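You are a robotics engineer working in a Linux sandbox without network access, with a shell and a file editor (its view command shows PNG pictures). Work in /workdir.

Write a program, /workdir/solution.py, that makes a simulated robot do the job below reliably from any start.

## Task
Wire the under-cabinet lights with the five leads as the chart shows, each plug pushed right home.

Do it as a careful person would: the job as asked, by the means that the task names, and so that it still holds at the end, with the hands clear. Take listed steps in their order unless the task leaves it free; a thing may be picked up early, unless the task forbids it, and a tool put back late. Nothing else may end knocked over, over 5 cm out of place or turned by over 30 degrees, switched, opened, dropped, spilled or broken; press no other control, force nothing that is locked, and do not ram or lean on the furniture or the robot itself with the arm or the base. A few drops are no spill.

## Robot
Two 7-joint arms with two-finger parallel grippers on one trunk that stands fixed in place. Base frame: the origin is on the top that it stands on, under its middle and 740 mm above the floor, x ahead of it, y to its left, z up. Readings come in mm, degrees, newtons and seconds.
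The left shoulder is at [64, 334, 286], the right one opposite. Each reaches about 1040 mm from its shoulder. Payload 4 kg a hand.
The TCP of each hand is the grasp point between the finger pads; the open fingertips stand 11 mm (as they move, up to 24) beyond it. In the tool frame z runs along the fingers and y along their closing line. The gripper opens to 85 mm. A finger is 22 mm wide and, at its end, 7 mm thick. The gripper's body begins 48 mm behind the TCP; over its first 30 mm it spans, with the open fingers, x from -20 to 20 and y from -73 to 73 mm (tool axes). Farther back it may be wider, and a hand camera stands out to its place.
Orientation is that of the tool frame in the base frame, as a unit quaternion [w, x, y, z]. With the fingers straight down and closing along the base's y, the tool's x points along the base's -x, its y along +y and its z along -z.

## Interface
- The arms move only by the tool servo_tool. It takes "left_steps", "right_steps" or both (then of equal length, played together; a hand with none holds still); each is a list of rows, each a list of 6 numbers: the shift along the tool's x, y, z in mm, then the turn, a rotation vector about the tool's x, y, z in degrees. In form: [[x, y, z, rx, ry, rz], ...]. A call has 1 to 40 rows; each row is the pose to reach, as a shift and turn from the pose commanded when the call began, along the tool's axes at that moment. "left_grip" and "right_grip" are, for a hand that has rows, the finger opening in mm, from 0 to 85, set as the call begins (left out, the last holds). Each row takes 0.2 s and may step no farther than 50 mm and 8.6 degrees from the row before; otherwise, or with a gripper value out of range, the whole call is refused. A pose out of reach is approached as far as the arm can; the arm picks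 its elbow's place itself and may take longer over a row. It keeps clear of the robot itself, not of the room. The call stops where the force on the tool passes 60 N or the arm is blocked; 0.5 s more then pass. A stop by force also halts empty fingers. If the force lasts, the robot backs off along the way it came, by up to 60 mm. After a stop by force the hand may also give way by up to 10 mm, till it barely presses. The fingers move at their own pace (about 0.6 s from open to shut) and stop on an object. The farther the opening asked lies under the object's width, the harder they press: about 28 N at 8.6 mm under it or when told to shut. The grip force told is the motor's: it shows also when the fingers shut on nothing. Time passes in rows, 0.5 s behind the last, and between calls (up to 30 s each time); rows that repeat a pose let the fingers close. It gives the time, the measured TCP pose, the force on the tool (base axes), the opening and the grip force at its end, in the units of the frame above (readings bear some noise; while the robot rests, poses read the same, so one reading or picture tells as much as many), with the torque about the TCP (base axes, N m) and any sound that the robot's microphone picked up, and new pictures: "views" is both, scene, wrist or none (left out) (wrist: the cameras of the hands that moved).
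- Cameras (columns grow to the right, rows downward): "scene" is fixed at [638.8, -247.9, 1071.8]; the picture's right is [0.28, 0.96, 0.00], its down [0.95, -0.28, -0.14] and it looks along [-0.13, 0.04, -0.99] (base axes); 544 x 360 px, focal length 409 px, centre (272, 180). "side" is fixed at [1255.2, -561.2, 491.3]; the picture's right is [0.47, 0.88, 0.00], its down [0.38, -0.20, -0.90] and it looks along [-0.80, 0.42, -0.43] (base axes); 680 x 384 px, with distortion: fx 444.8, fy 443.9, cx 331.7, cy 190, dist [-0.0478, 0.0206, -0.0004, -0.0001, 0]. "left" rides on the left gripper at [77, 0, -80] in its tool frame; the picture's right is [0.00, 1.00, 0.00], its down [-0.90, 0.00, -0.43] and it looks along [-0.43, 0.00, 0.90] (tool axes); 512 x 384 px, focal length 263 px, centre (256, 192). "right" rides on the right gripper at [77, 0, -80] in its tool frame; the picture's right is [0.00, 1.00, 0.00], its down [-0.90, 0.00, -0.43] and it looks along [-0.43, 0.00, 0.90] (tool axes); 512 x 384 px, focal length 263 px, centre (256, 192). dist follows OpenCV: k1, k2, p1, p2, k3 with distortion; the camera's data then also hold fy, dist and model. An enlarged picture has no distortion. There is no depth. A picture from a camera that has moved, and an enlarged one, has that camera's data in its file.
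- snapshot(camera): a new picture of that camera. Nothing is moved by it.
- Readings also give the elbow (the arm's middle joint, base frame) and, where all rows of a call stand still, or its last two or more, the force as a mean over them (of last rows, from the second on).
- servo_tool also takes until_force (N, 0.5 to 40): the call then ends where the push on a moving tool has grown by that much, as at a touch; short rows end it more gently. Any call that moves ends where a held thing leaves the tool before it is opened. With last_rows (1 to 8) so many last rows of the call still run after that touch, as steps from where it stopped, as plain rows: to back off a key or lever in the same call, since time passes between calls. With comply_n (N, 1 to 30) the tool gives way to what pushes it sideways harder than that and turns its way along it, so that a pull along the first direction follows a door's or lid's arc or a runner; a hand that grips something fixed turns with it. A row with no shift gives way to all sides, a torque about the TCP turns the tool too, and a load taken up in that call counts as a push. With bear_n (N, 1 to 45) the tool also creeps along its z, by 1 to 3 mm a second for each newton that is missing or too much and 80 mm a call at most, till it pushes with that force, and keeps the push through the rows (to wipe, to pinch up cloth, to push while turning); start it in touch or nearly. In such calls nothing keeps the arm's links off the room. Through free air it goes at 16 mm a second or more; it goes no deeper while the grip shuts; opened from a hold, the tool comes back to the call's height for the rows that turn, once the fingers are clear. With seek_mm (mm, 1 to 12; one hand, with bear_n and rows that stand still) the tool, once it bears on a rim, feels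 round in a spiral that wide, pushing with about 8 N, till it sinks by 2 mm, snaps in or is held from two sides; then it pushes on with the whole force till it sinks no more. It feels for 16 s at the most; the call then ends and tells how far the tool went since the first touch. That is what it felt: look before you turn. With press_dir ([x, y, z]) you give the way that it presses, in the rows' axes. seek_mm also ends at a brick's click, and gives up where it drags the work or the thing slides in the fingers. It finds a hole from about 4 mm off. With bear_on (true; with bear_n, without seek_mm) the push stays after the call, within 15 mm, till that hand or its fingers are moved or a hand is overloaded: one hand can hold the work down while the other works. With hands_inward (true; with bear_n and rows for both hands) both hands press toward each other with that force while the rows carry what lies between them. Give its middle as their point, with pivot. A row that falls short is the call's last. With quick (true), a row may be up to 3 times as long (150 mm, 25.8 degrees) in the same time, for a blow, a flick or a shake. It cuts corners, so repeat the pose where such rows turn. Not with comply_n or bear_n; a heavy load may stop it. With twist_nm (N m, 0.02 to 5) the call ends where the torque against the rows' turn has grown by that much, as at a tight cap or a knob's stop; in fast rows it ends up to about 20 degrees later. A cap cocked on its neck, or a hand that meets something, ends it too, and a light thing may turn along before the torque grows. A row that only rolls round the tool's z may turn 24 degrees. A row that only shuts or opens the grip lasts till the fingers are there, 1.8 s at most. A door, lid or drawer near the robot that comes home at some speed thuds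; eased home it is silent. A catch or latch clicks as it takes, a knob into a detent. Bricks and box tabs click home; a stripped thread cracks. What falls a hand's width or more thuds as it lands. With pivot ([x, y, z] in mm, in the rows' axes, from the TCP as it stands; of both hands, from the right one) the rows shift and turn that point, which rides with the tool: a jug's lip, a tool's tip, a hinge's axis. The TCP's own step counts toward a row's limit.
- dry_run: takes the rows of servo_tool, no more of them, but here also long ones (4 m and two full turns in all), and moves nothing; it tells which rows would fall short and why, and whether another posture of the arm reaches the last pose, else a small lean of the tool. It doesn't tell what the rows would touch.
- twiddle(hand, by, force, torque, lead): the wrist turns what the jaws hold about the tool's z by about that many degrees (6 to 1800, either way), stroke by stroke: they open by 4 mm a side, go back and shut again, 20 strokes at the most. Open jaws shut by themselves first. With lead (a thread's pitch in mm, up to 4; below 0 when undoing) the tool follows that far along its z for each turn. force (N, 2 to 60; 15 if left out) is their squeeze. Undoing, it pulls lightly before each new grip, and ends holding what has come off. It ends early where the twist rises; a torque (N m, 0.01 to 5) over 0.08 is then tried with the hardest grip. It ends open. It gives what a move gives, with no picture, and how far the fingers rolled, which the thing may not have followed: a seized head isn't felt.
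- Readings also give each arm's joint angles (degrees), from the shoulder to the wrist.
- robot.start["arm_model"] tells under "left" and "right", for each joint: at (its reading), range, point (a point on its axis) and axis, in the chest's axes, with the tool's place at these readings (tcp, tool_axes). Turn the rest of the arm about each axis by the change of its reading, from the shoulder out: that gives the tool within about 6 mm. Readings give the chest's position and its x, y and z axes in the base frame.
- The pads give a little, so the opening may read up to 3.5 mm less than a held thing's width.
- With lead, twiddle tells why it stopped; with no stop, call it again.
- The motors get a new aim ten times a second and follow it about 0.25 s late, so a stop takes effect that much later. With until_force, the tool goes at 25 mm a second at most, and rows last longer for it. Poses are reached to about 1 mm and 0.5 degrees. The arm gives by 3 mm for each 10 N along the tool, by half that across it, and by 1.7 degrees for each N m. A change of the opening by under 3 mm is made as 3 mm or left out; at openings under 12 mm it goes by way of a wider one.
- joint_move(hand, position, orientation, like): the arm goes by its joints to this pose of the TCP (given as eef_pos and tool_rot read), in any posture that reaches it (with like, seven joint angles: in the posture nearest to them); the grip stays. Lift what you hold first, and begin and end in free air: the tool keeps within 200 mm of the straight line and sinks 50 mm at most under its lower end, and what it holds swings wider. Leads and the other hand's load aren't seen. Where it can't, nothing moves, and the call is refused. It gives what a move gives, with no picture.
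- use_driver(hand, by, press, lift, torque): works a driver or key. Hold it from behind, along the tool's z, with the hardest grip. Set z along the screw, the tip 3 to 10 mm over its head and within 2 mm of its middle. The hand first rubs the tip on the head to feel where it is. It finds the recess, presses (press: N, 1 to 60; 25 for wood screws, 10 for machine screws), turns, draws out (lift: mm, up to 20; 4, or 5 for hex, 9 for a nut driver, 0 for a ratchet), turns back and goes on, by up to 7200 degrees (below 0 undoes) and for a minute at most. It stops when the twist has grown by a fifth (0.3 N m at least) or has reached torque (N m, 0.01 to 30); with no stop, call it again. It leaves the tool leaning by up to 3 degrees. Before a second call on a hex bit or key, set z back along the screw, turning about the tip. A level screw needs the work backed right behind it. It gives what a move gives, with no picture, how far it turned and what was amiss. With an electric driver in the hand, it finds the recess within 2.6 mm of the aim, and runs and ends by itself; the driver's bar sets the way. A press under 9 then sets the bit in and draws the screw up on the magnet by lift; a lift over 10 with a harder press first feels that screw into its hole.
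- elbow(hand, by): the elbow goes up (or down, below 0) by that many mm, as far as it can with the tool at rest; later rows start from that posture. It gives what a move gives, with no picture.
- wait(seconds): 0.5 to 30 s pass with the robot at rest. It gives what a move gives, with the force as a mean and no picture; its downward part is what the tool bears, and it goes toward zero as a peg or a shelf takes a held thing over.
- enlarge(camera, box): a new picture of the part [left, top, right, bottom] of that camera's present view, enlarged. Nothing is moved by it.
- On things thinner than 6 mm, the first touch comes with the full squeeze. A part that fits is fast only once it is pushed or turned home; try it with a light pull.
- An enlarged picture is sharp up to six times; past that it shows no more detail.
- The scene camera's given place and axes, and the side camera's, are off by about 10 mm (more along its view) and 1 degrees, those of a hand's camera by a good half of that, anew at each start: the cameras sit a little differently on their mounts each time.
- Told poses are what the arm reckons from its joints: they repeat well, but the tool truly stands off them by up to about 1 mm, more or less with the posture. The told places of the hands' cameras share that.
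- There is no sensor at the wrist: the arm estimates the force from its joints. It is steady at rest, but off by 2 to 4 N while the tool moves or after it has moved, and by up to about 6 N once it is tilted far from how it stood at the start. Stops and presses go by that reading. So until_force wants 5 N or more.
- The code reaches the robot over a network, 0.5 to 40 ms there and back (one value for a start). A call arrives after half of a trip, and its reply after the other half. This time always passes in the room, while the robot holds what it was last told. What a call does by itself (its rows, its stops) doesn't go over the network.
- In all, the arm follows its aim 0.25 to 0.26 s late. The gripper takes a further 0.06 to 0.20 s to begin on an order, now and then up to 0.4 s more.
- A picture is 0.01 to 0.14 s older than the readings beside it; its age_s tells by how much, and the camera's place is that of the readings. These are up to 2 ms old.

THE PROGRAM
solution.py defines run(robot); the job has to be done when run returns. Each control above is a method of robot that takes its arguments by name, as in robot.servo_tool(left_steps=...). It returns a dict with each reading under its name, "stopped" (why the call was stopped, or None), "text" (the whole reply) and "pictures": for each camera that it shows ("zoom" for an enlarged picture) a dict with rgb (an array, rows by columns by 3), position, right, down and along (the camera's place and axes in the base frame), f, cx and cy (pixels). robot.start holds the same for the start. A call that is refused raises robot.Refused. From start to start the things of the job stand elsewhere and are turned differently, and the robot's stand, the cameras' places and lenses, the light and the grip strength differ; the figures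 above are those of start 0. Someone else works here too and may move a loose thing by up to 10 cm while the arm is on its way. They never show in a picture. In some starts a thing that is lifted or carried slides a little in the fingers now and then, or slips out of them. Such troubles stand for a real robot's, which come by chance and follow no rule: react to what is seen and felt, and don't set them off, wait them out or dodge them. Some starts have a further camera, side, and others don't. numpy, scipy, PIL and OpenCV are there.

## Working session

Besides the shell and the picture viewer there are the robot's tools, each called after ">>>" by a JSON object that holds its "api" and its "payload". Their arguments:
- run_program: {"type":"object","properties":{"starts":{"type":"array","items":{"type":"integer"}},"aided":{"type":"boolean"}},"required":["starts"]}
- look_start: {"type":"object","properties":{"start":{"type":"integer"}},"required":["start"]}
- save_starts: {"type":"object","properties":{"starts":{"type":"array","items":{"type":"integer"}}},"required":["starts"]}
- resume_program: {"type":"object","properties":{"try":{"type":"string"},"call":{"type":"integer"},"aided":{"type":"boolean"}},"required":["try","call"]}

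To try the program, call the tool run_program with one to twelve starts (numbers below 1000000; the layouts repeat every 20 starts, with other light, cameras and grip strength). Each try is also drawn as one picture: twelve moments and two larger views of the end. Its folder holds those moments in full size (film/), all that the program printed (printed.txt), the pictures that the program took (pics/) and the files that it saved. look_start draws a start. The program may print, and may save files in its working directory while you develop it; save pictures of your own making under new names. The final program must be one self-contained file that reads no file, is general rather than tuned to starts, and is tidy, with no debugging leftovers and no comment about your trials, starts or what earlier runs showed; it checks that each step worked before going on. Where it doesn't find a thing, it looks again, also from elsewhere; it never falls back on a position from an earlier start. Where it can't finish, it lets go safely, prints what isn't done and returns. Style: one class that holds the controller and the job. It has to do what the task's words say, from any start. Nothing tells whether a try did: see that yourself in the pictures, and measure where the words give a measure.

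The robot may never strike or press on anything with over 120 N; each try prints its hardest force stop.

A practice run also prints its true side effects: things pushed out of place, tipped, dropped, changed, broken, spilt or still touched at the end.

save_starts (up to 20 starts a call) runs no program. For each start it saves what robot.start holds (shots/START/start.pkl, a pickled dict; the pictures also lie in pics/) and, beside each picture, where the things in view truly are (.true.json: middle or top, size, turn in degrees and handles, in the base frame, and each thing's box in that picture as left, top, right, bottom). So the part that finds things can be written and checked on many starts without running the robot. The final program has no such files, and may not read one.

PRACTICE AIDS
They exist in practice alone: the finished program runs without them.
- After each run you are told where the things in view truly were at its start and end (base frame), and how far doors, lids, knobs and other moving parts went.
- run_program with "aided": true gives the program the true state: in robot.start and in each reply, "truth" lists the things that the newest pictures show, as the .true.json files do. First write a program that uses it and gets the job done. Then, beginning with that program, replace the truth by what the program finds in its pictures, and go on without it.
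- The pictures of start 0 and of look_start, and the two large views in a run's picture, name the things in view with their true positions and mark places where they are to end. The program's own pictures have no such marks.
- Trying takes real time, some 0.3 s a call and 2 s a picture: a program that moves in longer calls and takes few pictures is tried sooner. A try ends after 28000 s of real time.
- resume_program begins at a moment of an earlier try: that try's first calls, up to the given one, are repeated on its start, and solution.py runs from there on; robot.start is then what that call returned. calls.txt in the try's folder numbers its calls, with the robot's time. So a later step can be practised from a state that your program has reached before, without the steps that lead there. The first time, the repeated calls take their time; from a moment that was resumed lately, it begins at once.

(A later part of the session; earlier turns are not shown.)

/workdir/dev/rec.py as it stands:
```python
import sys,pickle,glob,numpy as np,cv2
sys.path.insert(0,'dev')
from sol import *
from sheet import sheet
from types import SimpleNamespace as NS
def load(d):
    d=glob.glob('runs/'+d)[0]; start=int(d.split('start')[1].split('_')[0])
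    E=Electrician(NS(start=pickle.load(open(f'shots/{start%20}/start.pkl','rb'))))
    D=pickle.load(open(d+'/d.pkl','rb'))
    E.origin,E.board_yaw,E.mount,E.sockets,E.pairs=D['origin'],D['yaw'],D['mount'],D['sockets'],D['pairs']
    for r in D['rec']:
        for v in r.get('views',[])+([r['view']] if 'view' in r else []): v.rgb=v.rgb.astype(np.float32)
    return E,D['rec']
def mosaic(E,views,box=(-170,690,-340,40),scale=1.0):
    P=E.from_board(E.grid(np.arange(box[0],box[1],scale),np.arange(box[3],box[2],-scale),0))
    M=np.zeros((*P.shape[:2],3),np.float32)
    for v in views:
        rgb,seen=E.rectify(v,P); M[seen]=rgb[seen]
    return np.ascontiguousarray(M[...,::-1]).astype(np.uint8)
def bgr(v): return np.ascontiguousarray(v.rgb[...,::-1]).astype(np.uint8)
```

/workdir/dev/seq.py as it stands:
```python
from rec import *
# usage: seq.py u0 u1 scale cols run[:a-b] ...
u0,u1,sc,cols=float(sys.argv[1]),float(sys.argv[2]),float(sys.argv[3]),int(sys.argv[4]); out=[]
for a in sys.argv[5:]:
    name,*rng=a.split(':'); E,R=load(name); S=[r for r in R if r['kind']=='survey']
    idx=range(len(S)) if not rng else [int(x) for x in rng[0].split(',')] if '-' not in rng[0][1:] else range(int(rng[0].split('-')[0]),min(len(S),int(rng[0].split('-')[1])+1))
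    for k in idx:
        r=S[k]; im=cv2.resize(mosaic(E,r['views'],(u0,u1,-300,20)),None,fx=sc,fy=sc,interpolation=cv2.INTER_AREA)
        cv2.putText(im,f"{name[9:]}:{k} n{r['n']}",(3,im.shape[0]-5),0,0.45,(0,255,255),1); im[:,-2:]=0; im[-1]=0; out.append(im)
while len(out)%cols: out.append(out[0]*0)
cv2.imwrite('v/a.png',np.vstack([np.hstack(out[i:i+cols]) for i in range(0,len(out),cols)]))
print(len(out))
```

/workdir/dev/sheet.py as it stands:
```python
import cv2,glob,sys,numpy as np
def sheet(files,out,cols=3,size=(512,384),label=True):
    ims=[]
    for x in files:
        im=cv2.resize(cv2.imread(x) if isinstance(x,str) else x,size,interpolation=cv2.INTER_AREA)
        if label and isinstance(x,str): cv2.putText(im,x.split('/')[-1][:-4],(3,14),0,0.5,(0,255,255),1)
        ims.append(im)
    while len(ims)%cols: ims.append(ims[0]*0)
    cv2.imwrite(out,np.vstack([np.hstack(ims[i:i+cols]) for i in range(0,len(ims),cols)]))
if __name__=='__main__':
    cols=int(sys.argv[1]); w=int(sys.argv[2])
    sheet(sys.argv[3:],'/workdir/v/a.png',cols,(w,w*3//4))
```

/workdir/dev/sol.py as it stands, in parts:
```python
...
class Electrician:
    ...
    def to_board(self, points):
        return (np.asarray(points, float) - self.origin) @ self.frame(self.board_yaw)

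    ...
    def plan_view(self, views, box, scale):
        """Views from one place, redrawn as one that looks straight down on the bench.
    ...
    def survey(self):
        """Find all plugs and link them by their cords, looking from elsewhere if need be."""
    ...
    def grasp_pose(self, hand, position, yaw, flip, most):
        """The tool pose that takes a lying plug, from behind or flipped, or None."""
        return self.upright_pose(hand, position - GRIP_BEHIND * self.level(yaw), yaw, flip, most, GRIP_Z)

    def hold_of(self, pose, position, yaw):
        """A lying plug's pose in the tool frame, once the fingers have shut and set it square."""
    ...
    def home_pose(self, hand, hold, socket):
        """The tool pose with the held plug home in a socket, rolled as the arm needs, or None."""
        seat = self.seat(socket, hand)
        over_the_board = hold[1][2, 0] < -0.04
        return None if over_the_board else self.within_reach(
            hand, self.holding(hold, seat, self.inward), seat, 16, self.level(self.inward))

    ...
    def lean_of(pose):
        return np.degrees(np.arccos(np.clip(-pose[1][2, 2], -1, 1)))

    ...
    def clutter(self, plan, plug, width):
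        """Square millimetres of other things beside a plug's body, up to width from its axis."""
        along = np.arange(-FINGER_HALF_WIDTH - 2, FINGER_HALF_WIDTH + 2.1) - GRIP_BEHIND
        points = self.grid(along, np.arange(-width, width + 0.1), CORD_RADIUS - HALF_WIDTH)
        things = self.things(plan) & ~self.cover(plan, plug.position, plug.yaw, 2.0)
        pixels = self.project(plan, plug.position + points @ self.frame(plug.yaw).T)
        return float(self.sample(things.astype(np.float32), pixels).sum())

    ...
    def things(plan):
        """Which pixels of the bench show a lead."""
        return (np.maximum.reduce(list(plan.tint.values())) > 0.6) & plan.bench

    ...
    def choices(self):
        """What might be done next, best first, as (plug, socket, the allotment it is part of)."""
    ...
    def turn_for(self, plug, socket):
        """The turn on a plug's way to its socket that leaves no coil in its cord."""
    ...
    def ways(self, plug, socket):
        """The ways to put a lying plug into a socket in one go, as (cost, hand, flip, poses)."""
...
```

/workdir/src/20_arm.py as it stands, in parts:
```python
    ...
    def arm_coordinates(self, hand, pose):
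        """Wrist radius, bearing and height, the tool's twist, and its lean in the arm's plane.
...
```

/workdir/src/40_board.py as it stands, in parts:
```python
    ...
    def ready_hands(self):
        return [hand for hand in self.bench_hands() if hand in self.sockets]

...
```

>>> {"api": "run_program", "payload": {"starts": [41,45,57,59,42,48], "aided": true}}

```text
start 41: the program ran to its end; ended at 545 s after 464 calls; force stops 0; side effects: none; picture: runs/017_start41/film.png
truly, at the start (base frame, mm): red lead middle [290.0, -267.0, 3.0]; red plug middle [237.0, -193.0, 7.0], turned 19.0 degrees; red plug middle [287.0, -176.0, 7.0], turned 19.0 degrees; black lead middle [366.0, -289.0, 3.0]; black plug middle [377.0, -198.0, 7.0], turned -23.0 degrees; black plug middle [425.0, -219.0, 7.0], turned -23.0 degrees; white lead middle [634.0, -259.0, 3.0]; white plug middle [566.0, -180.0, 7.0], turned 25.0 degrees; white plug middle [613.0, -157.0, 7.0], turned 25.0 degrees; white lead middle [666.0, -288.0, 4.0]; white plug middle [663.0, -182.0, 7.0], turned -12.0 degrees; white plug middle [714.0, -197.0, 7.0], turned -14.0 degrees; white lead middle [899.0, -340.0, 3.0]; white plug middle [833.0, -259.0, 7.0], turned 24.0 degrees; white plug middle [881.0, -237.0, 7.0], turned 24.0 degrees; wiring chart middle [488.0, 330.0, 133.0], turned -1.0 degrees
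truly, at the end (base frame, mm): red lead middle [332.0, -208.0, 18.0]; red plug middle [300.0, -122.0, 33.0], turned 0.0 degrees; red plug middle [365.0, -122.0, 33.0], turned 0.0 degrees; black lead middle [439.0, -209.0, 18.0]; black plug middle [409.0, -124.0, 33.0], turned 0.0 degrees; black plug middle [466.0, -122.0, 33.0], turned 0.0 degrees; white lead middle [630.0, -222.0, 16.0]; white plug middle [596.0, -122.0, 33.0], turned 0.0 degrees; white plug middle [665.0, -124.0, 33.0], turned 0.0 degrees; white lead middle [616.0, -206.0, 21.0]; white plug middle [506.0, -123.0, 33.0], turned 1.0 degrees; white plug middle [725.0, -122.0, 33.0], turned 0.0 degrees; white lead middle [667.0, -203.0, 24.0]; white plug middle [551.0, -123.0, 33.0], turned 1.0 degrees; white plug middle [785.0, -122.0, 34.0], turned 0.0 degrees; wiring chart middle [488.0, 330.0, 133.0], turned -1.0 degrees
Setback: the right hand can't look down on a plug.
Setback: the right hand can't look down on a plug.
Setback: the right hand can't look down on a plug.
Setback: the right hand can't look down on a plug.
All five leads are in, and each plug is home.
TRUE [(0, 1), (2, 3), (6, 7), (4, 8), (5, 9)] seated 10 t 545 cpu 38 {'put': 1, 'tug': 2}

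start 45: the program ran to its end; ended at 547 s after 451 calls; force stops 0; side effects: none; picture: runs/017_start45/film.png
truly, at the start (base frame, mm): red lead middle [210.0, -336.0, 3.0]; red plug middle [231.0, -247.0, 7.0], turned -30.0 degrees; red plug middle [276.0, -273.0, 7.0], turned -30.0 degrees; black lead middle [353.0, -283.0, 3.0]; black plug middle [343.0, -192.0, 7.0], turned -11.0 degrees; black plug middle [394.0, -202.0, 7.0], turned -11.0 degrees; white lead middle [628.0, -279.0, 3.0]; white plug middle [571.0, -192.0, 7.0], turned 19.0 degrees; white plug middle [620.0, -175.0, 7.0], turned 19.0 degrees; white lead middle [700.0, -278.0, 3.0]; white plug middle [682.0, -176.0, 7.0], turned -5.0 degrees; white plug middle [734.0, -180.0, 7.0], turned -5.0 degrees; white lead middle [778.0, -258.0, 3.0]; white plug middle [803.0, -157.0, 7.0], turned -28.0 degrees; white plug middle [848.0, -181.0, 7.0], turned -28.0 degrees; wiring chart middle [528.0, 296.0, 133.0], turned 0.0 degrees
truly, at the end (base frame, mm): red lead middle [333.0, -208.0, 18.0]; red plug middle [300.0, -123.0, 33.0], turned 0.0 degrees; red plug middle [365.0, -122.0, 33.0], turned 0.0 degrees; black lead middle [438.0, -208.0, 18.0]; black plug middle [409.0, -122.0, 33.0], turned 0.0 degrees; black plug middle [466.0, -122.0, 33.0], turned 0.0 degrees; white lead middle [631.0, -221.0, 16.0]; white plug middle [596.0, -122.0, 33.0], turned 0.0 degrees; white plug middle [665.0, -123.0, 33.0], turned 0.0 degrees; white lead middle [615.0, -206.0, 22.0]; white plug middle [506.0, -122.0, 33.0], turned 0.0 degrees; white plug middle [725.0, -122.0, 33.0], turned 0.0 degrees; white lead middle [667.0, -202.0, 24.0]; white plug middle [551.0, -122.0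, 33.0], turned 0.0 degrees; white plug middle [785.0, -123.0, 34.0], turned 0.0 degrees; wiring chart middle [528.0, 296.0, 133.0], turned 0.0 degrees
Setback: the right hand can't look down on a plug.
Setback: the right hand can't look down on a plug.
Setback: the right hand can't look down on a plug.
Setback: the right hand can't look down on a plug.
All five leads are in, and each plug is home.
TRUE [(0, 1), (2, 3), (6, 7), (4, 8), (5, 9)] seated 10 t 547 cpu 36 {'tug': 2}

start 57: the program ran to its end; ended at 532 s after 424 calls; force stops 0; side effects: none; picture: runs/017_start57/film.png
truly, at the start (base frame, mm): red lead middle [301.0, -358.0, 3.0]; red plug middle [254.0, -279.0, 7.0], turned 14.0 degrees; red plug middle [305.0, -267.0, 7.0], turned 14.0 degrees; black lead middle [423.0, -289.0, 3.0]; black plug middle [391.0, -203.0, 7.0], turned 4.0 degrees; black plug middle [443.0, -200.0, 7.0], turned 4.0 degrees; white lead middle [541.0, -266.0, 3.0]; white plug middle [560.0, -164.0, 7.0], turned -25.0 degrees; white plug middle [607.0, -186.0, 7.0], turned -25.0 degrees; white lead middle [611.0, -350.0, 3.0]; white plug middle [609.0, -246.0, 7.0], turned -13.0 degrees; white plug middle [659.0, -258.0, 7.0], turned -13.0 degrees; white lead middle [731.0, -261.0, 3.0]; white plug middle [693.0, -164.0, 7.0], turned 7.0 degrees; white plug middle [745.0, -158.0, 7.0], turned 7.0 degrees; wiring chart middle [465.0, 298.0, 133.0], turned 4.0 degrees
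truly, at the end (base frame, mm): red lead middle [332.0, -208.0, 18.0]; red plug middle [300.0, -122.0, 33.0], turned 0.0 degrees; red plug middle [365.0, -123.0, 33.0], turned 0.0 degrees; black lead middle [438.0, -208.0, 18.0]; black plug middle [409.0, -122.0, 33.0], turned 0.0 degrees; black plug middle [466.0, -122.0, 33.0], turned 0.0 degrees; white lead middle [658.0, -200.0, 22.0]; white plug middle [551.0, -122.0, 33.0], turned 0.0 degrees; white plug middle [785.0, -122.0, 33.0], turned -2.0 degrees; white lead middle [613.0, -213.0, 17.0]; white plug middle [596.0, -124.0, 33.0], turned 0.0 degrees; white plug middle [665.0, -122.0, 33.0], turned 0.0 degrees; white lead middle [621.0, -203.0, 21.0]; white plug middle [506.0, -122.0, 33.0], turned 0.0 degrees; white plug middle [725.0, -123.0, 33.0], turned 0.0 degrees; wiring chart middle [465.0, 298.0, 133.0], turned 4.0 degrees
Setback: something lies too close to the white plug.
All five leads are in, and each plug is home.
TRUE [(0, 1), (2, 3), (5, 9), (6, 7), (4, 8)] seated 10 t 532 cpu 37 {'put': 1, 'tug': 1}

start 59: the program ran to its end; ended at 645 s after 514 calls; force stops 0; side effects: none; picture: runs/017_start59/film.png
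truly, at the start (base frame, mm): red lead middle [294.0, -356.0, 3.0]; red plug middle [235.0, -286.0, 7.0], turned 23.0 degrees; red plug middle [283.0, -266.0, 7.0], turned 23.0 degrees; black lead middle [398.0, -282.0, 3.0]; black plug middle [418.0, -192.0, 7.0], turned -29.0 degrees; black plug middle [463.0, -217.0, 7.0], turned -29.0 degrees; white lead middle [627.0, -294.0, 4.0]; white plug middle [547.0, -226.0, 7.0], turned 36.0 degrees; white plug middle [590.0, -196.0, 7.0], turned 35.0 degrees; white lead middle [691.0, -264.0, 4.0]; white plug middle [691.0, -160.0, 7.0], turned -15.0 degrees; white plug middle [742.0, -172.0, 7.0], turned -14.0 degrees; white lead middle [846.0, -362.0, 3.0]; white plug middle [837.0, -259.0, 7.0], turned -10.0 degrees; white plug middle [888.0, -267.0, 7.0], turned -10.0 degrees; wiring chart middle [473.0, 316.0, 133.0], turned 4.0 degrees
truly, at the end (base frame, mm): red lead middle [332.0, -208.0, 18.0]; red plug middle [300.0, -122.0, 33.0], turned 0.0 degrees; red plug middle [365.0, -123.0, 33.0], turned 0.0 degrees; black lead middle [438.0, -208.0, 18.0]; black plug middle [409.0, -123.0, 33.0], turned 0.0 degrees; black plug middle [466.0, -122.0, 33.0], turned 0.0 degrees; white lead middle [629.0, -222.0, 16.0]; white plug middle [596.0, -123.0, 33.0], turned 0.0 degrees; white plug middle [665.0, -122.0, 33.0], turned 0.0 degrees; white lead middle [616.0, -205.0, 20.0]; white plug middle [506.0, -122.0, 33.0], turned 1.0 degrees; white plug middle [725.0, -122.0, 33.0], turned 0.0 degrees; white lead middle [667.0, -203.0, 23.0]; white plug middle [551.0, -122.0, 33.0], turned 0.0 degrees; white plug middle [785.0, -123.0, 34.0], turned 0.0 degrees; wiring chart middle [473.0, 316.0, 133.0], turned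 4.0 degrees
Setback: the right hand can't look down on a plug.
Setback: the right hand can't look down on a plug.
Setback: the right hand can't look down on a plug.
Setback: the right hand can't look down on a plug.
Setback: the right hand can't look down on a plug.
Setback: the right hand can't look down on a plug.
All five leads are in, and each plug is home.
TRUE [(0, 1), (2, 3), (6, 7), (4, 8), (5, 9)] seated 10 t 645 cpu 46 {'tug': 3, 'seek': 2, 'put': 1}

start 42: the program ran to its end; ended at 509 s after 408 calls; force stops 0; side effects: none; picture: runs/017_start42/film.png
truly, at the start (base frame, mm): red lead middle [331.0, -333.0, 3.0]; red plug middle [272.0, -263.0, 7.0], turned 23.0 degrees; red plug middle [320.0, -242.0, 7.0], turned 23.0 degrees; black lead middle [367.0, -251.0, 3.0]; black plug middle [316.0, -175.0, 7.0], turned 17.0 degrees; black plug middle [366.0, -160.0, 7.0], turned 17.0 degrees; white lead middle [502.0, -292.0, 3.0]; white plug middle [456.0, -199.0, 7.0], turned 12.0 degrees; white plug middle [507.0, -189.0, 7.0], turned 12.0 degrees; white lead middle [628.0, -262.0, 3.0]; white plug middle [642.0, -159.0, 7.0], turned -23.0 degrees; white plug middle [690.0, -179.0, 7.0], turned -23.0 degrees; white lead middle [812.0, -341.0, 3.0]; white plug middle [794.0, -239.0, 7.0], turned -5.0 degrees; white plug middle [846.0, -243.0, 7.0], turned -5.0 degrees; wiring chart middle [563.0, 298.0, 133.0], turned -4.0 degrees
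truly, at the end (base frame, mm): red lead middle [332.0, -208.0, 18.0]; red plug middle [300.0, -122.0, 33.0], turned 0.0 degrees; red plug middle [365.0, -123.0, 33.0], turned 0.0 degrees; black lead middle [438.0, -208.0, 18.0]; black plug middle [409.0, -122.0, 33.0], turned 0.0 degrees; black plug middle [466.0, -122.0, 33.0], turned 0.0 degrees; white lead middle [615.0, -206.0, 22.0]; white plug middle [506.0, -123.0, 33.0], turned 1.0 degrees; white plug middle [725.0, -122.0, 33.0], turned 0.0 degrees; white lead middle [630.0, -221.0, 16.0]; white plug middle [596.0, -122.0, 33.0], turned 0.0 degrees; white plug middle [665.0, -123.0, 33.0], turned 0.0 degrees; white lead middle [667.0, -202.0, 24.0]; white plug middle [551.0, -122.0, 33.0], turned 0.0 degrees; white plug middle [785.0, -122.0, 33.0], turned 0.0 degrees; wiring chart middle [563.0, 298.0, 133.0], turned -4.0 degrees
Setback: something lies too close to the white plug.
All five leads are in, and each plug is home.
TRUE [(0, 1), (2, 3), (4, 8), (6, 7), (5, 9)] seated 10 t 509 cpu 31 {'tug': 1}

start 48: the program ran to its end; ended at 1003 s after 815 calls; force stops 0; side effects: none; picture: runs/017_start48/film.png
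truly, at the start (base frame, mm): red lead middle [280.0, -357.0, 3.0]; red plug middle [249.0, -271.0, 7.0], turned 3.0 degrees; red plug middle [301.0, -268.0, 7.0], turned 3.0 degrees; black lead middle [431.0, -287.0, 3.0]; black plug middle [378.0, -212.0, 7.0], turned 19.0 degrees; black plug middle [427.0, -196.0, 7.0], turned 19.0 degrees; white lead middle [579.0, -267.0, 3.0]; white plug middle [579.0, -163.0, 7.0], turned -14.0 degrees; white plug middle [629.0, -176.0, 7.0], turned -14.0 degrees; white lead middle [715.0, -274.0, 3.0]; white plug middle [719.0, -170.0, 7.0], turned -17.0 degrees; white plug middle [769.0, -186.0, 7.0], turned -17.0 degrees; white lead middle [903.0, -241.0, 3.0]; white plug middle [861.0, -146.0, 7.0], turned 10.0 degrees; white plug middle [912.0, -138.0, 7.0], turned 10.0 degrees; wiring chart middle [511.0, 313.0, 133.0], turned 4.0 degrees
truly, at the end (base frame, mm): red lead middle [340.0, -207.0, 17.0]; red plug middle [300.0, -122.0, 33.0], turned 0.0 degrees; red plug middle [365.0, -122.0, 33.0], turned 0.0 degrees; black lead middle [438.0, -209.0, 18.0]; black plug middle [409.0, -123.0, 33.0], turned 0.0 degrees; black plug middle [466.0, -122.0, 33.0], turned 0.0 degrees; white lead middle [663.0, -194.0, 21.0]; white plug middle [596.0, -122.0, 33.0], turned 0.0 degrees; white plug middle [665.0, -122.0, 33.0], turned 0.0 degrees; white lead middle [612.0, -206.0, 25.0]; white plug middle [506.0, -122.0, 33.0], turned 1.0 degrees; white plug middle [725.0, -122.0, 33.0], turned 0.0 degrees; white lead middle [674.0, -188.0, 32.0]; white plug middle [551.0, -122.0, 33.0], turned 1.0 degrees; white plug middle [785.0, -122.0, 33.0], turned 0.0 degrees; wiring chart middle [511.0, 313.0, 133.0], turned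 4.0 degrees
Setback: the right hand can't look down on a plug.
Setback: something lies too close to the white plug.
Setback: the right hand can't look down on a plug.
Setback: the right hand can't look down on a plug.
Setback: the right hand can't look down on a plug.
Setback: the right hand can't look down on a plug.
Setback: the right hand can't look down on a plug.
Setback: the fingers don't get down.
Setback: the right hand can't look down on a plug.
Setback: something lies too close to the white plug.
Setback: the right hand can't look down on a plug.
Setback: the right hand can't look down on a plug.
Setback: the plug does not go home.
All five leads are in, and each plug is home.
TRUE [(0, 1), (2, 3), (6, 7), (4, 8), (5, 9)] seated 10 t 1003 cpu 65 {'seek': 1, 'tug': 13, 'put': 2}
```

```bash
cd /workdir && python3 dev/anom.py '017_start4[158]' | cut -c1-150; python3 dev/seq.py 100 700 0.47 6 017_start48:4-27
```

```text
== runs/017_start41
  PICK right white [488, -116] flip True most 42
      HOVER 327 right white [487, -117] -74 score 0.83 err [ 0.3 -0.9 -0.5] -1 tilt 90 clutter 11 11
      PUT [484, -88]
  PICK right white [485, -87] flip False most 30
      SETBACK 347 the right hand can't look down on a plug
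      SETBACK 357 the right hand can't look down on a plug
      TUG 373 white [485, -87] True [457, -100]
  PICK right white [443, -104] flip False most 30
      SETBACK 383 the right hand can't look down on a plug
  PICK right white [444, -104] flip False most 30
      SETBACK 393 the right hand can't look down on a plug
      TUG 408 white [444, -104] True [416, -116]
== runs/017_start45
  
      NOTE joint_move [9.0, 18.0, 1.0, 71.0, -0.0, 90.0, 0.0] []
      SURVEY 36 looks 1 pairs ok True margin 9 min score 0.55 err 2
      SURVEY 70 looks 1 pairs ok True margin 10 min score 0.56 err 2
      SURVEY 103 looks 1 pairs ok True margin 10 min score 0.55 err 1
      SURVEY 137 looks 1 pairs ok True margin 10 min score 0.54 err 2
      SURVEY 170 looks 1 pairs ok True margin 10 min score 0.55 err 2
  PICK right white [476, -79] flip False most 30
      SETBACK 339 the right hand can't look down on a plug
      SETBACK 348 the right hand can't look down on a plug
      TUG 363 white [476, -79] True [452, -92]
  PICK right white [436, -100] flip False most 30
      SETBACK 372 the right hand can't look down on a plug
      SETBACK 381 the right hand can't look down on a plug
      TUG 396 white [436, -100] True [410, -114]
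      GAP 7 2.0
== runs/017_start48
  PICK right white [439, -83] flip False most 30
      SETBACK 266 the right hand can't look down on a plug
  PICK right white [439, -83] flip True most 30 > 8
      SEEK
         # 295 ser['the right tool went since the first touch: [-0.4, 2.7, 0.1]', 'stopped in row 2 (right hand): it sank and bears again, or is held 
  PICK right white [524, -44] flip True most 42
      HOVER 350 right white [523, -44] -73 score 0.84 err [ 0.2  0.3 -0.5] 0 tilt 90 clutter 26 26
      SETBACK 350 something lies too close to the white plug
      TUG 365 white [524, -44] True [475, -59]
  PICK right white [478, -57] flip False most 30
      SETBACK 375 the right hand can't look down on a plug
      TUG 390 white [478, -57] True [453, -68]
  PICK right white [456, -96] flip False most 30
      SETBACK 399 the right hand can't look down on a plug
      SETBACK 408 the right hand can't look down on a plug
      TUG 423 white [456, -96] True [429, -110]
  PICK right white [415, -115] flip False most 30
      SETBACK 432 the right hand can't look down on a plug
      SETBACK 441 the right hand can't look down on a plug
      SETBACK 452 the fingers don't get down
      TUG 469 white [416, -115] True [304, -184]
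  PICK right white [359, -153] flip False most 30
      SETBACK 479 the right hand can't look down on a plug
      TUG 494 white [359, -153] True [287, -179]
  PICK right white [280, -184] flip True most 42
      HOVER 506 right white [279, -185] -87 score 0.85 err [-0.4  0.8 -0.5] 0 tilt 90 clutter 21 21
      SETBACK 506 something lies too close to the white plug
      TUG 521 white [281, -184] True [248, -185]
  PICK right white [277, -197] flip True most 42
      HOVER 533 right white [276, -197] -103 score 0.86 err [-0.   1.  -0.5] 0 tilt 90 clutter 15 15
      PUT [340, -184]
  PICK right white [347, -179] flip False most 30
      SETBACK 553 the right hand can't look down on a plug
      SETBACK 563 the right hand can't look down on a plug
      TUG 578 white [347, -179] True [319, -188]
      TUG 595 white [290, -200] True [260, -200]
      TUG 613 white [253, -204] True [221, -197]
      TUG 632 white [219, -198] True [190, -188]
      TUG 651 white [185, -190] True [157, -171]
      TUG 670 white [88, -207] True [62, -189]
      TUG 689 white [51, -183] True [29, -123]
  PICK right white [69, -160] flip False most 30
      HAND 708 grip true-model [-0.6 -0.2  1.5] dyaw 0 tilt 84 w 12.8
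  PICK right white [69, -160] flip False most 30 > 9
      HAND 715 pre true-model [-1.7  0.1  1.5] dyaw 0 tilt 84 w 13.2
         # 732 ser['stops so far: 1', 'stopped in row 2 (right hand): the arm was blocked; the commanded pose is now the measured one'] J [23, 73, 27,
      PUSH False calls 18 depth/side/up [9.4 0.9 0.2] ang 0.3
      SETBACK 735 the plug does not go home
      PUT [332, -192]
      GAP 9 None
24
```

View /workdir/v/a.png

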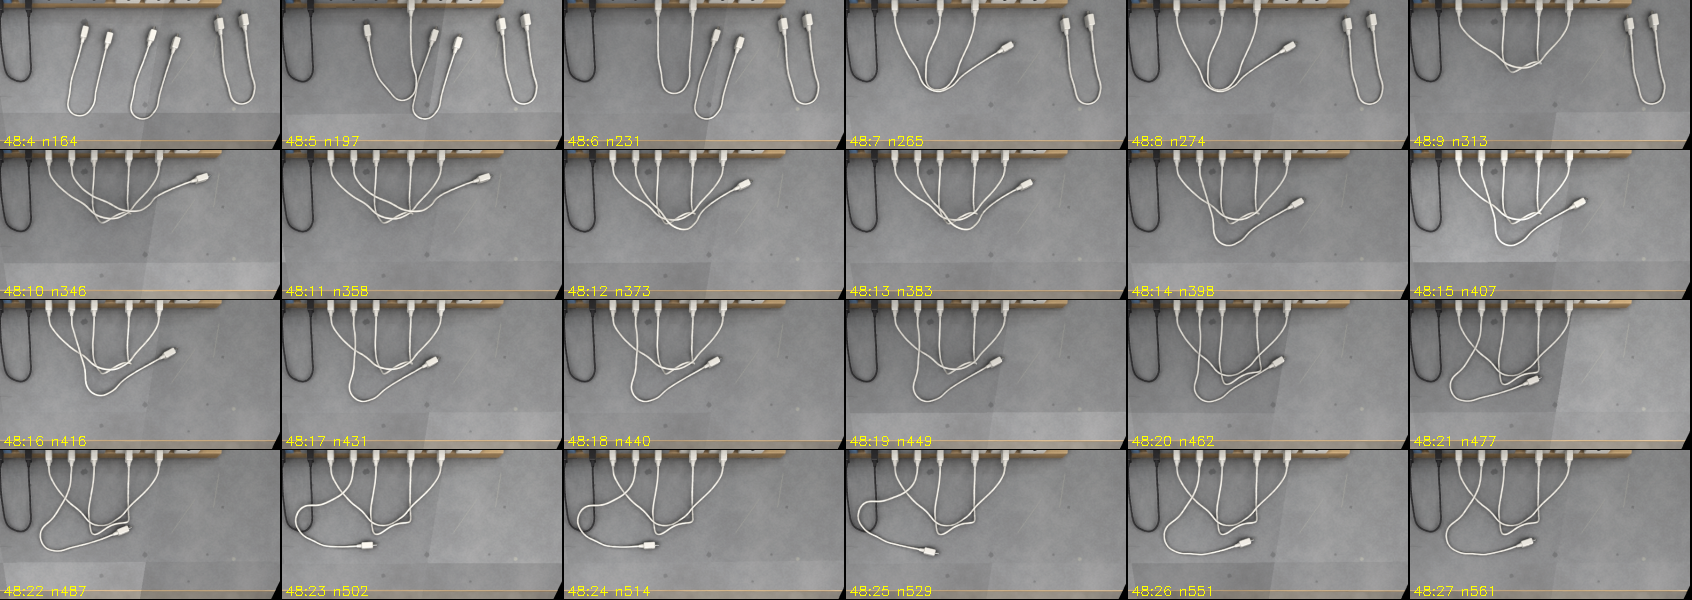

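```bash
cd /workdir && sed -n '/^HAND 715/,/^SETBACK 735/p' runs/017_start48/log.txt | cut -c1-190 | sed -n '1,2p;12,30p'; grep -B1 -A3 "^PICK right white \[439, -83\] flip True" runs/017_start48/log.txt | cut -c1-160; grep -h "^HAND" runs/017*/log.txt | python3 -c "
import sys,re,numpy as np
R={'grip':[],'pre':[]}
for l in sys.stdin:
    w=l.split(); R[w[2]].append(list(np.array(re.search(r'\[(.*?)\]',l).group(1).split(),float))+[float(w[-3])])
for k in R: print(k,np.percentile(R[k],[0,10,50,90,100],axis=0).T.round(1).tolist())"
```

```text
HAND 715 pre true-model [-1.7  0.1  1.5] dyaw 0 tilt 84 w 13.2
   # 716 servo right 2 {} [782.2, -135.6, 54.7] [1.7, 0.0, -3.5] 13.2 [] J [22, 71, 26, 31, -24, 72, -98]
   # 726 servo right 2 {} [781.8, -126.7, 55.3] [-5.5, -23.4, -0.5] 12.8 [] J [22, 72, 27, 29, -24, 74, -100]
   # 727 servo right 2 {} [781.9, -126.8, 55.2] [-5.1, -25.9, -0.2] 12.8 [] J [22, 73, 26, 28, -24, 75, -100]
   # 728 servo right 2 {} [781.9, -126.6, 55.4] [-6.3, -27.5, 0.1] 12.8 [] J [22, 73, 27, 28, -24, 74, -101]
   # 729 servo right 2 {} [781.8, -125.3, 54.8] [-7.2, -29.6, -0.9] 12.8 [] J [22, 73, 27, 28, -24, 74, -101]
   # 730 servo right 2 {} [781.8, -125.3, 54.8] [-7.0, -32.9, -1.1] 12.8 [] J [22, 73, 27, 28, -24, 74, -101]
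   # 731 servo right 2 {} [781.8, -125.1, 54.8] [-9.7, -33.2, -0.8] 12.8 [] J [22, 73, 27, 28, -23, 75, -101]
   # 732 servo right 2 {} [781.7, -124.9, 54.7] [1.7, -2.6, -4.1] 12.8 ['stops so far: 1', 'stopped in row 2 (right hand): the arm was blocked; the commanded pose is now the measured one'] J
   # 733 servo right 1 {} [781.8, -125.2, 54.5] [2.0, -2.4, -4.3] 12.8 ['stops so far: 1'] J [22, 72, 26, 29, -24, 73, -100]
PUSH False calls 18 depth/side/up [9.4 0.9 0.2] ang 0.3
   # 734 servo right 8 {} [783.0, -149.7, 54.1] [-0.4, 0.2, -4.8] 12.8 ['stops so far: 1'] J [21, 71, 26, 33, -24, 71, -97]
   # 735 servo right 3 {'until_force': np.float64(6.0)} [782.7, -148.2, 75.3] [0.3, 0.9, -3.9] 12.8 ['stops so far: 1'] J [21, 70, 26, 31, -23, 74, -98]
SETBACK 735 the plug does not go home
   # 275 dry_r right 9 {} None None None ['every row is in reach'] J []
PICK right white [439, -83] flip True most 30
   # 276 servo right 19 {'right_grip': 21.0} [684.7, -224.3, 107.3] [0.4, -1.1, -3.0] 20.8 [] J [11, 54, 3, 57, -2, 69, 22]
HOVER 277 right white [438, -84] -61 score 0.86 err [ 0.6  0.7 -0.5] 0 tilt 90 clutter 9 9
   # 278 servo right 3 {'right_grip': 21.0} [736.0, -195.0, 89.6] [-0.2, 1.8, -1.6] 20.8 [] J [12, 65, 3, 36, -3, 79, 19]
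grip [[-1.6, -0.6, 0.0, 0.8, 3.6], [-1.1, -0.4, 0.1, 0.6, 1.6], [-0.7, 0.1, 0.5, 0.5, 1.5], [84.0, 90.0, 90.0, 90.0, 90.0]]
pre [[-1.8, -1.0, -0.3, 0.8, 3.3], [-0.7, -0.5, 0.1, 0.4, 1.0], [-1.0, -0.4, 0.0, 0.5, 1.5], [84.0, 90.0, 90.0, 90.0, 90.0]]
```

```bash
cd /workdir && python3 - <<'E'
import pickle,glob,re,numpy as np
S=pickle.load(open('shots/0/start.pkl','rb')); print(S['arm_model']['right']['range'])
for d in sorted(glob.glob('runs/01[47]_start*')):
    out=[]; F=[]; sock=None; on=False
    for l in open(d+'/log.txt'):
        if l.startswith('INSERT'): sock=l.split()[1]
        if l.startswith('HAND') and 'pre' in l: on=True; F=[]
        elif on and '#' in l:
            v=re.findall(r'\[([-\d., ]+)\]',l); F.append(np.linalg.norm(np.array(v[1].split(','),float)[:2])); h=l.split()[3][0]
        elif l.startswith('PUSH') and on: on=False; out.append((int(sock),'%s%s:%d/%s%s'%(h,sock,max(F),l.split()[3],'' if 'True' in l else 'X')))
    print(d[5:],*[o[1] for o in sorted(out)])
E
cat dev/x_push.py
```

```text
[[-175.0, 175.0], [-126.0, 126.0], [-175.0, 175.0], [2.0, 145.0], [-175.0, 175.0], [-117.0, 117.0], [-175.0, 175.0]]
014_start41 l0:17/9 r1:10/7 r2:13/8 r3:10/7 r4:8/7 r6:15/9 r7:14/9 r8:11/9
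014_start42 l0:19/9 r1:12/8 r2:14/8 r3:23/10 r4:14/8 r5:36/17 r6:16/9 r7:17/10 r8:22/12 r9:11/9
014_start43 l0:17/10 l1:20/11 l2:14/8 l3:17/9 l4:12/7 r5:9/7 l6:424/12 l7:11/7 l8:13/7 r9:10/7
014_start45 l0:8/7 l1:14/8 r2:17/9 r3:21/10 r4:26/11 r6:20/10 r7:12/8
014_start57 l0:19/9 l1:15/9 r2:9/7 r3:9/7 r4:19/10 r5:10/8 r6:7/7 r7:19/11 r8:14/10 r9:9/8
014_start59 l0:20/9 l1:15/8 r2:8/7 l3:18/9 r4:16/9 r4:36/18X r4:37/18X r5:15/9 r6:14/9 r7:9/8 r8:12/9 r9:12/9
017_start41 r0:24/9 r1:11/7 r2:13/7 r3:11/8 r4:9/7 r5:13/8 r6:15/9 r7:13/9 r8:12/8 r9:17/10
017_start42 l0:18/9 r1:12/7 r2:15/8 r3:23/10 r4:13/8 r5:14/9 r6:15/9 r7:17/10 r8:21/12 r9:11/8
017_start45 l0:8/7 l1:14/8 r2:18/9 r3:21/10 r4:20/10 r5:12/8 r6:23/11 r7:11/8 r8:19/11 r9:13/9
017_start48 l0:11/8 r1:12/8 r2:17/8 r3:18/9 r4:19/10 r5:10/8 r6:15/9 r7:12/9 r8:736/14 r9:13/9 r9:34/18X
017_start57 l0:18/9 r1:17/8 r2:10/7 r3:8/7 r4:10/8 r5:19/10 r6:8/7 r7:20/11 r8:8/8 r9:14/10
017_start59 l0:21/10 l1:16/8 r2:8/7 l3:486/12 r4:522/12 r5:14/9 r6:12/8 r7:9/8 r8:13/9 r9:15/10

def run(robot):
    E=Electrician.__new__(Electrician); E.robot=robot; E.state=robot.start; E.sounds=[]
    E.command={h:E.measured(h) for h in HANDS}; h='left'; inward=np.array([0,1.,0])
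    P0,R0=E.measured(h); j0=np.array(E.state[h+'_joint angles']); print(P0,j0)
    def rep(tag):
        P,R=E.measured(h); T=[t for t in robot.snapshot(camera=h).get('truth',[]) if t['name']=='red plug' and t['centre'][2]>20]
        print(tag,(P-P0).round(1),Rotation.from_matrix(R@R0.T).as_rotvec(degrees=True).round(1),'F',E.force(h),E.state[h+'_wrist_torque'],'dj',(np.array(E.state[h+'_joint angles'])-j0).round(1),E.sounds,[(t['centre'],t['tilt'],t['yaw']) for t in T],(E.state['stopped'] or '')[:60])
    for d in (10,14,18,22,26,30,34,38,42):
        c=E.command[h][0]; g=P0+d*inward
        E.servo(h,[(c+(g-c)*t,R0) for t in (.25,.5,.75,1,1,1)]); rep(d)
        if E.sounds or E.state['stopped']: break
```

```bash
cd /workdir && cat >> dev/rec.py <<'E'
def at(run,n):
    """Electrician in the state right after the survey that began at or before call n"""
    E,R=load(run); D=pickle.load(open(glob.glob('runs/'+run)[0]+'/d.pkl','rb')); k=max(x for x in D['states'] if x<=n)
    E.__dict__.update(D['states'][k]); E.robot=NS(start=D['start']); it=iter([r for r in R if r['kind']=='survey' and r['n']>k])
    E.survey_views=lambda *a:next(it)['views']; E.survey(); return E
E
cat > dev/t_x.py <<'E'
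from rec import *
for run,n in(('017_start48',346),('017_start41',325)):
    E=at(run,n); p,k,_=E.choices()[0]; print(E.to_board(p.position).round(),p.yaw-E.inward,k,'turn',E.turn_for(p,k))
    for hand in E.ready_hands():
        for flip in(False,True):
            g=E.grasp_pose(hand,p.position,p.yaw,flip,30)
            if not g: print(hand,flip,None); continue
            hold=E.hold_of(g,p.position,p.yaw); h=E.home_pose(hand,hold,k)
            print(hand,flip,E.lean_of(g).round(),E.arm_coordinates(hand,g).round(),hold[1][2,0].round(2),h and E.arm_coordinates(hand,h).round())
    print([w[:3] for w in E.ways(p,k)])
E
python3 dev/t_x.py; grep -B3 "^PICK right white \[524, -44\]" runs/017_start48/log.txt | cut -c1-330
```

```text
[524. -44.   6.] -73.02009398218321 9 turn 73.0200939821832
right False None
right True 12.0 [713.  13.  45. 184.   1. -12.] 0.21 [705.  11.  70. 259.  11.  -8.]
left False None
left True None
[(np.float64(64.79340914253254), 'right', True)]
[ 488. -116.    6.] -72.90131817897846 9 turn 72.90131817897844
right False None
right True 3.0 [715.   8.  52. 189.   0.  -3.] 0.05 [715.  15.  77. 255.   1.  -7.]
left False None
left True None
[(np.float64(37.911498236963354), 'right', True)]
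SURVEY 346 looks 1 pairs ok True margin 9999 min score 0.63 err 2
   # 347 dry_r right 10 {} None None None ['right hand would fall short: row 10 (row 10: joint 4 at its end (1 is at the shoulder); short by 5.0 mm and 221.0 degrees; another posture of the arm reaches the last pose)'] J []
   # 348 dry_r right 6 {} None None None ['every row is in reach'] J []
PICK right white [524, -44] flip True most 42
```

```bash
cd /workdir && cat > dev/t_clut.py <<'E'
from rec import *
out=[]
for d in sorted(glob.glob('runs/'+sys.argv[1])):
    E,R=load(d[5:])
    for r in R:
        if r['kind']=='hover':
            u,v,_=E.to_board(r['guess'][0]); plan=E.plan_view([r['view']],(u-70,u+70,v-70,v+70),.33)
            p=NS(colour=r['plug'][0],position=r['plug'][1],yaw=r['plug'][2]); c=E.clutter(plan,p,14)
            if c<float(sys.argv[2]): continue
            im=mosaic(E,[r['view']],(u-70,u+70,v-70,v+70),.33)[106:318,106:318].copy()
            T=(np.dstack([plan.tint['black'],plan.tint['white'],plan.tint['red']])*255*(E.things(plan)*.6+.4)[...,None]).astype(np.uint8)[106:318,106:318]
            cv2.putText(im,f"{d[14:]} n{r['n']} c{c:.0f}",(3,14),0,0.45,(0,255,255),1); out.append(np.vstack([im,T]))
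print(len(out)); out=out[:16]
while len(out)%8: out.append(out[0]*0)
cv2.imwrite('v/a.png',np.vstack([np.hstack(out[i:i+8]) for i in range(0,len(out),8)]))
E
python3 dev/t_clut.py '017*' 7
```

```text
15
```

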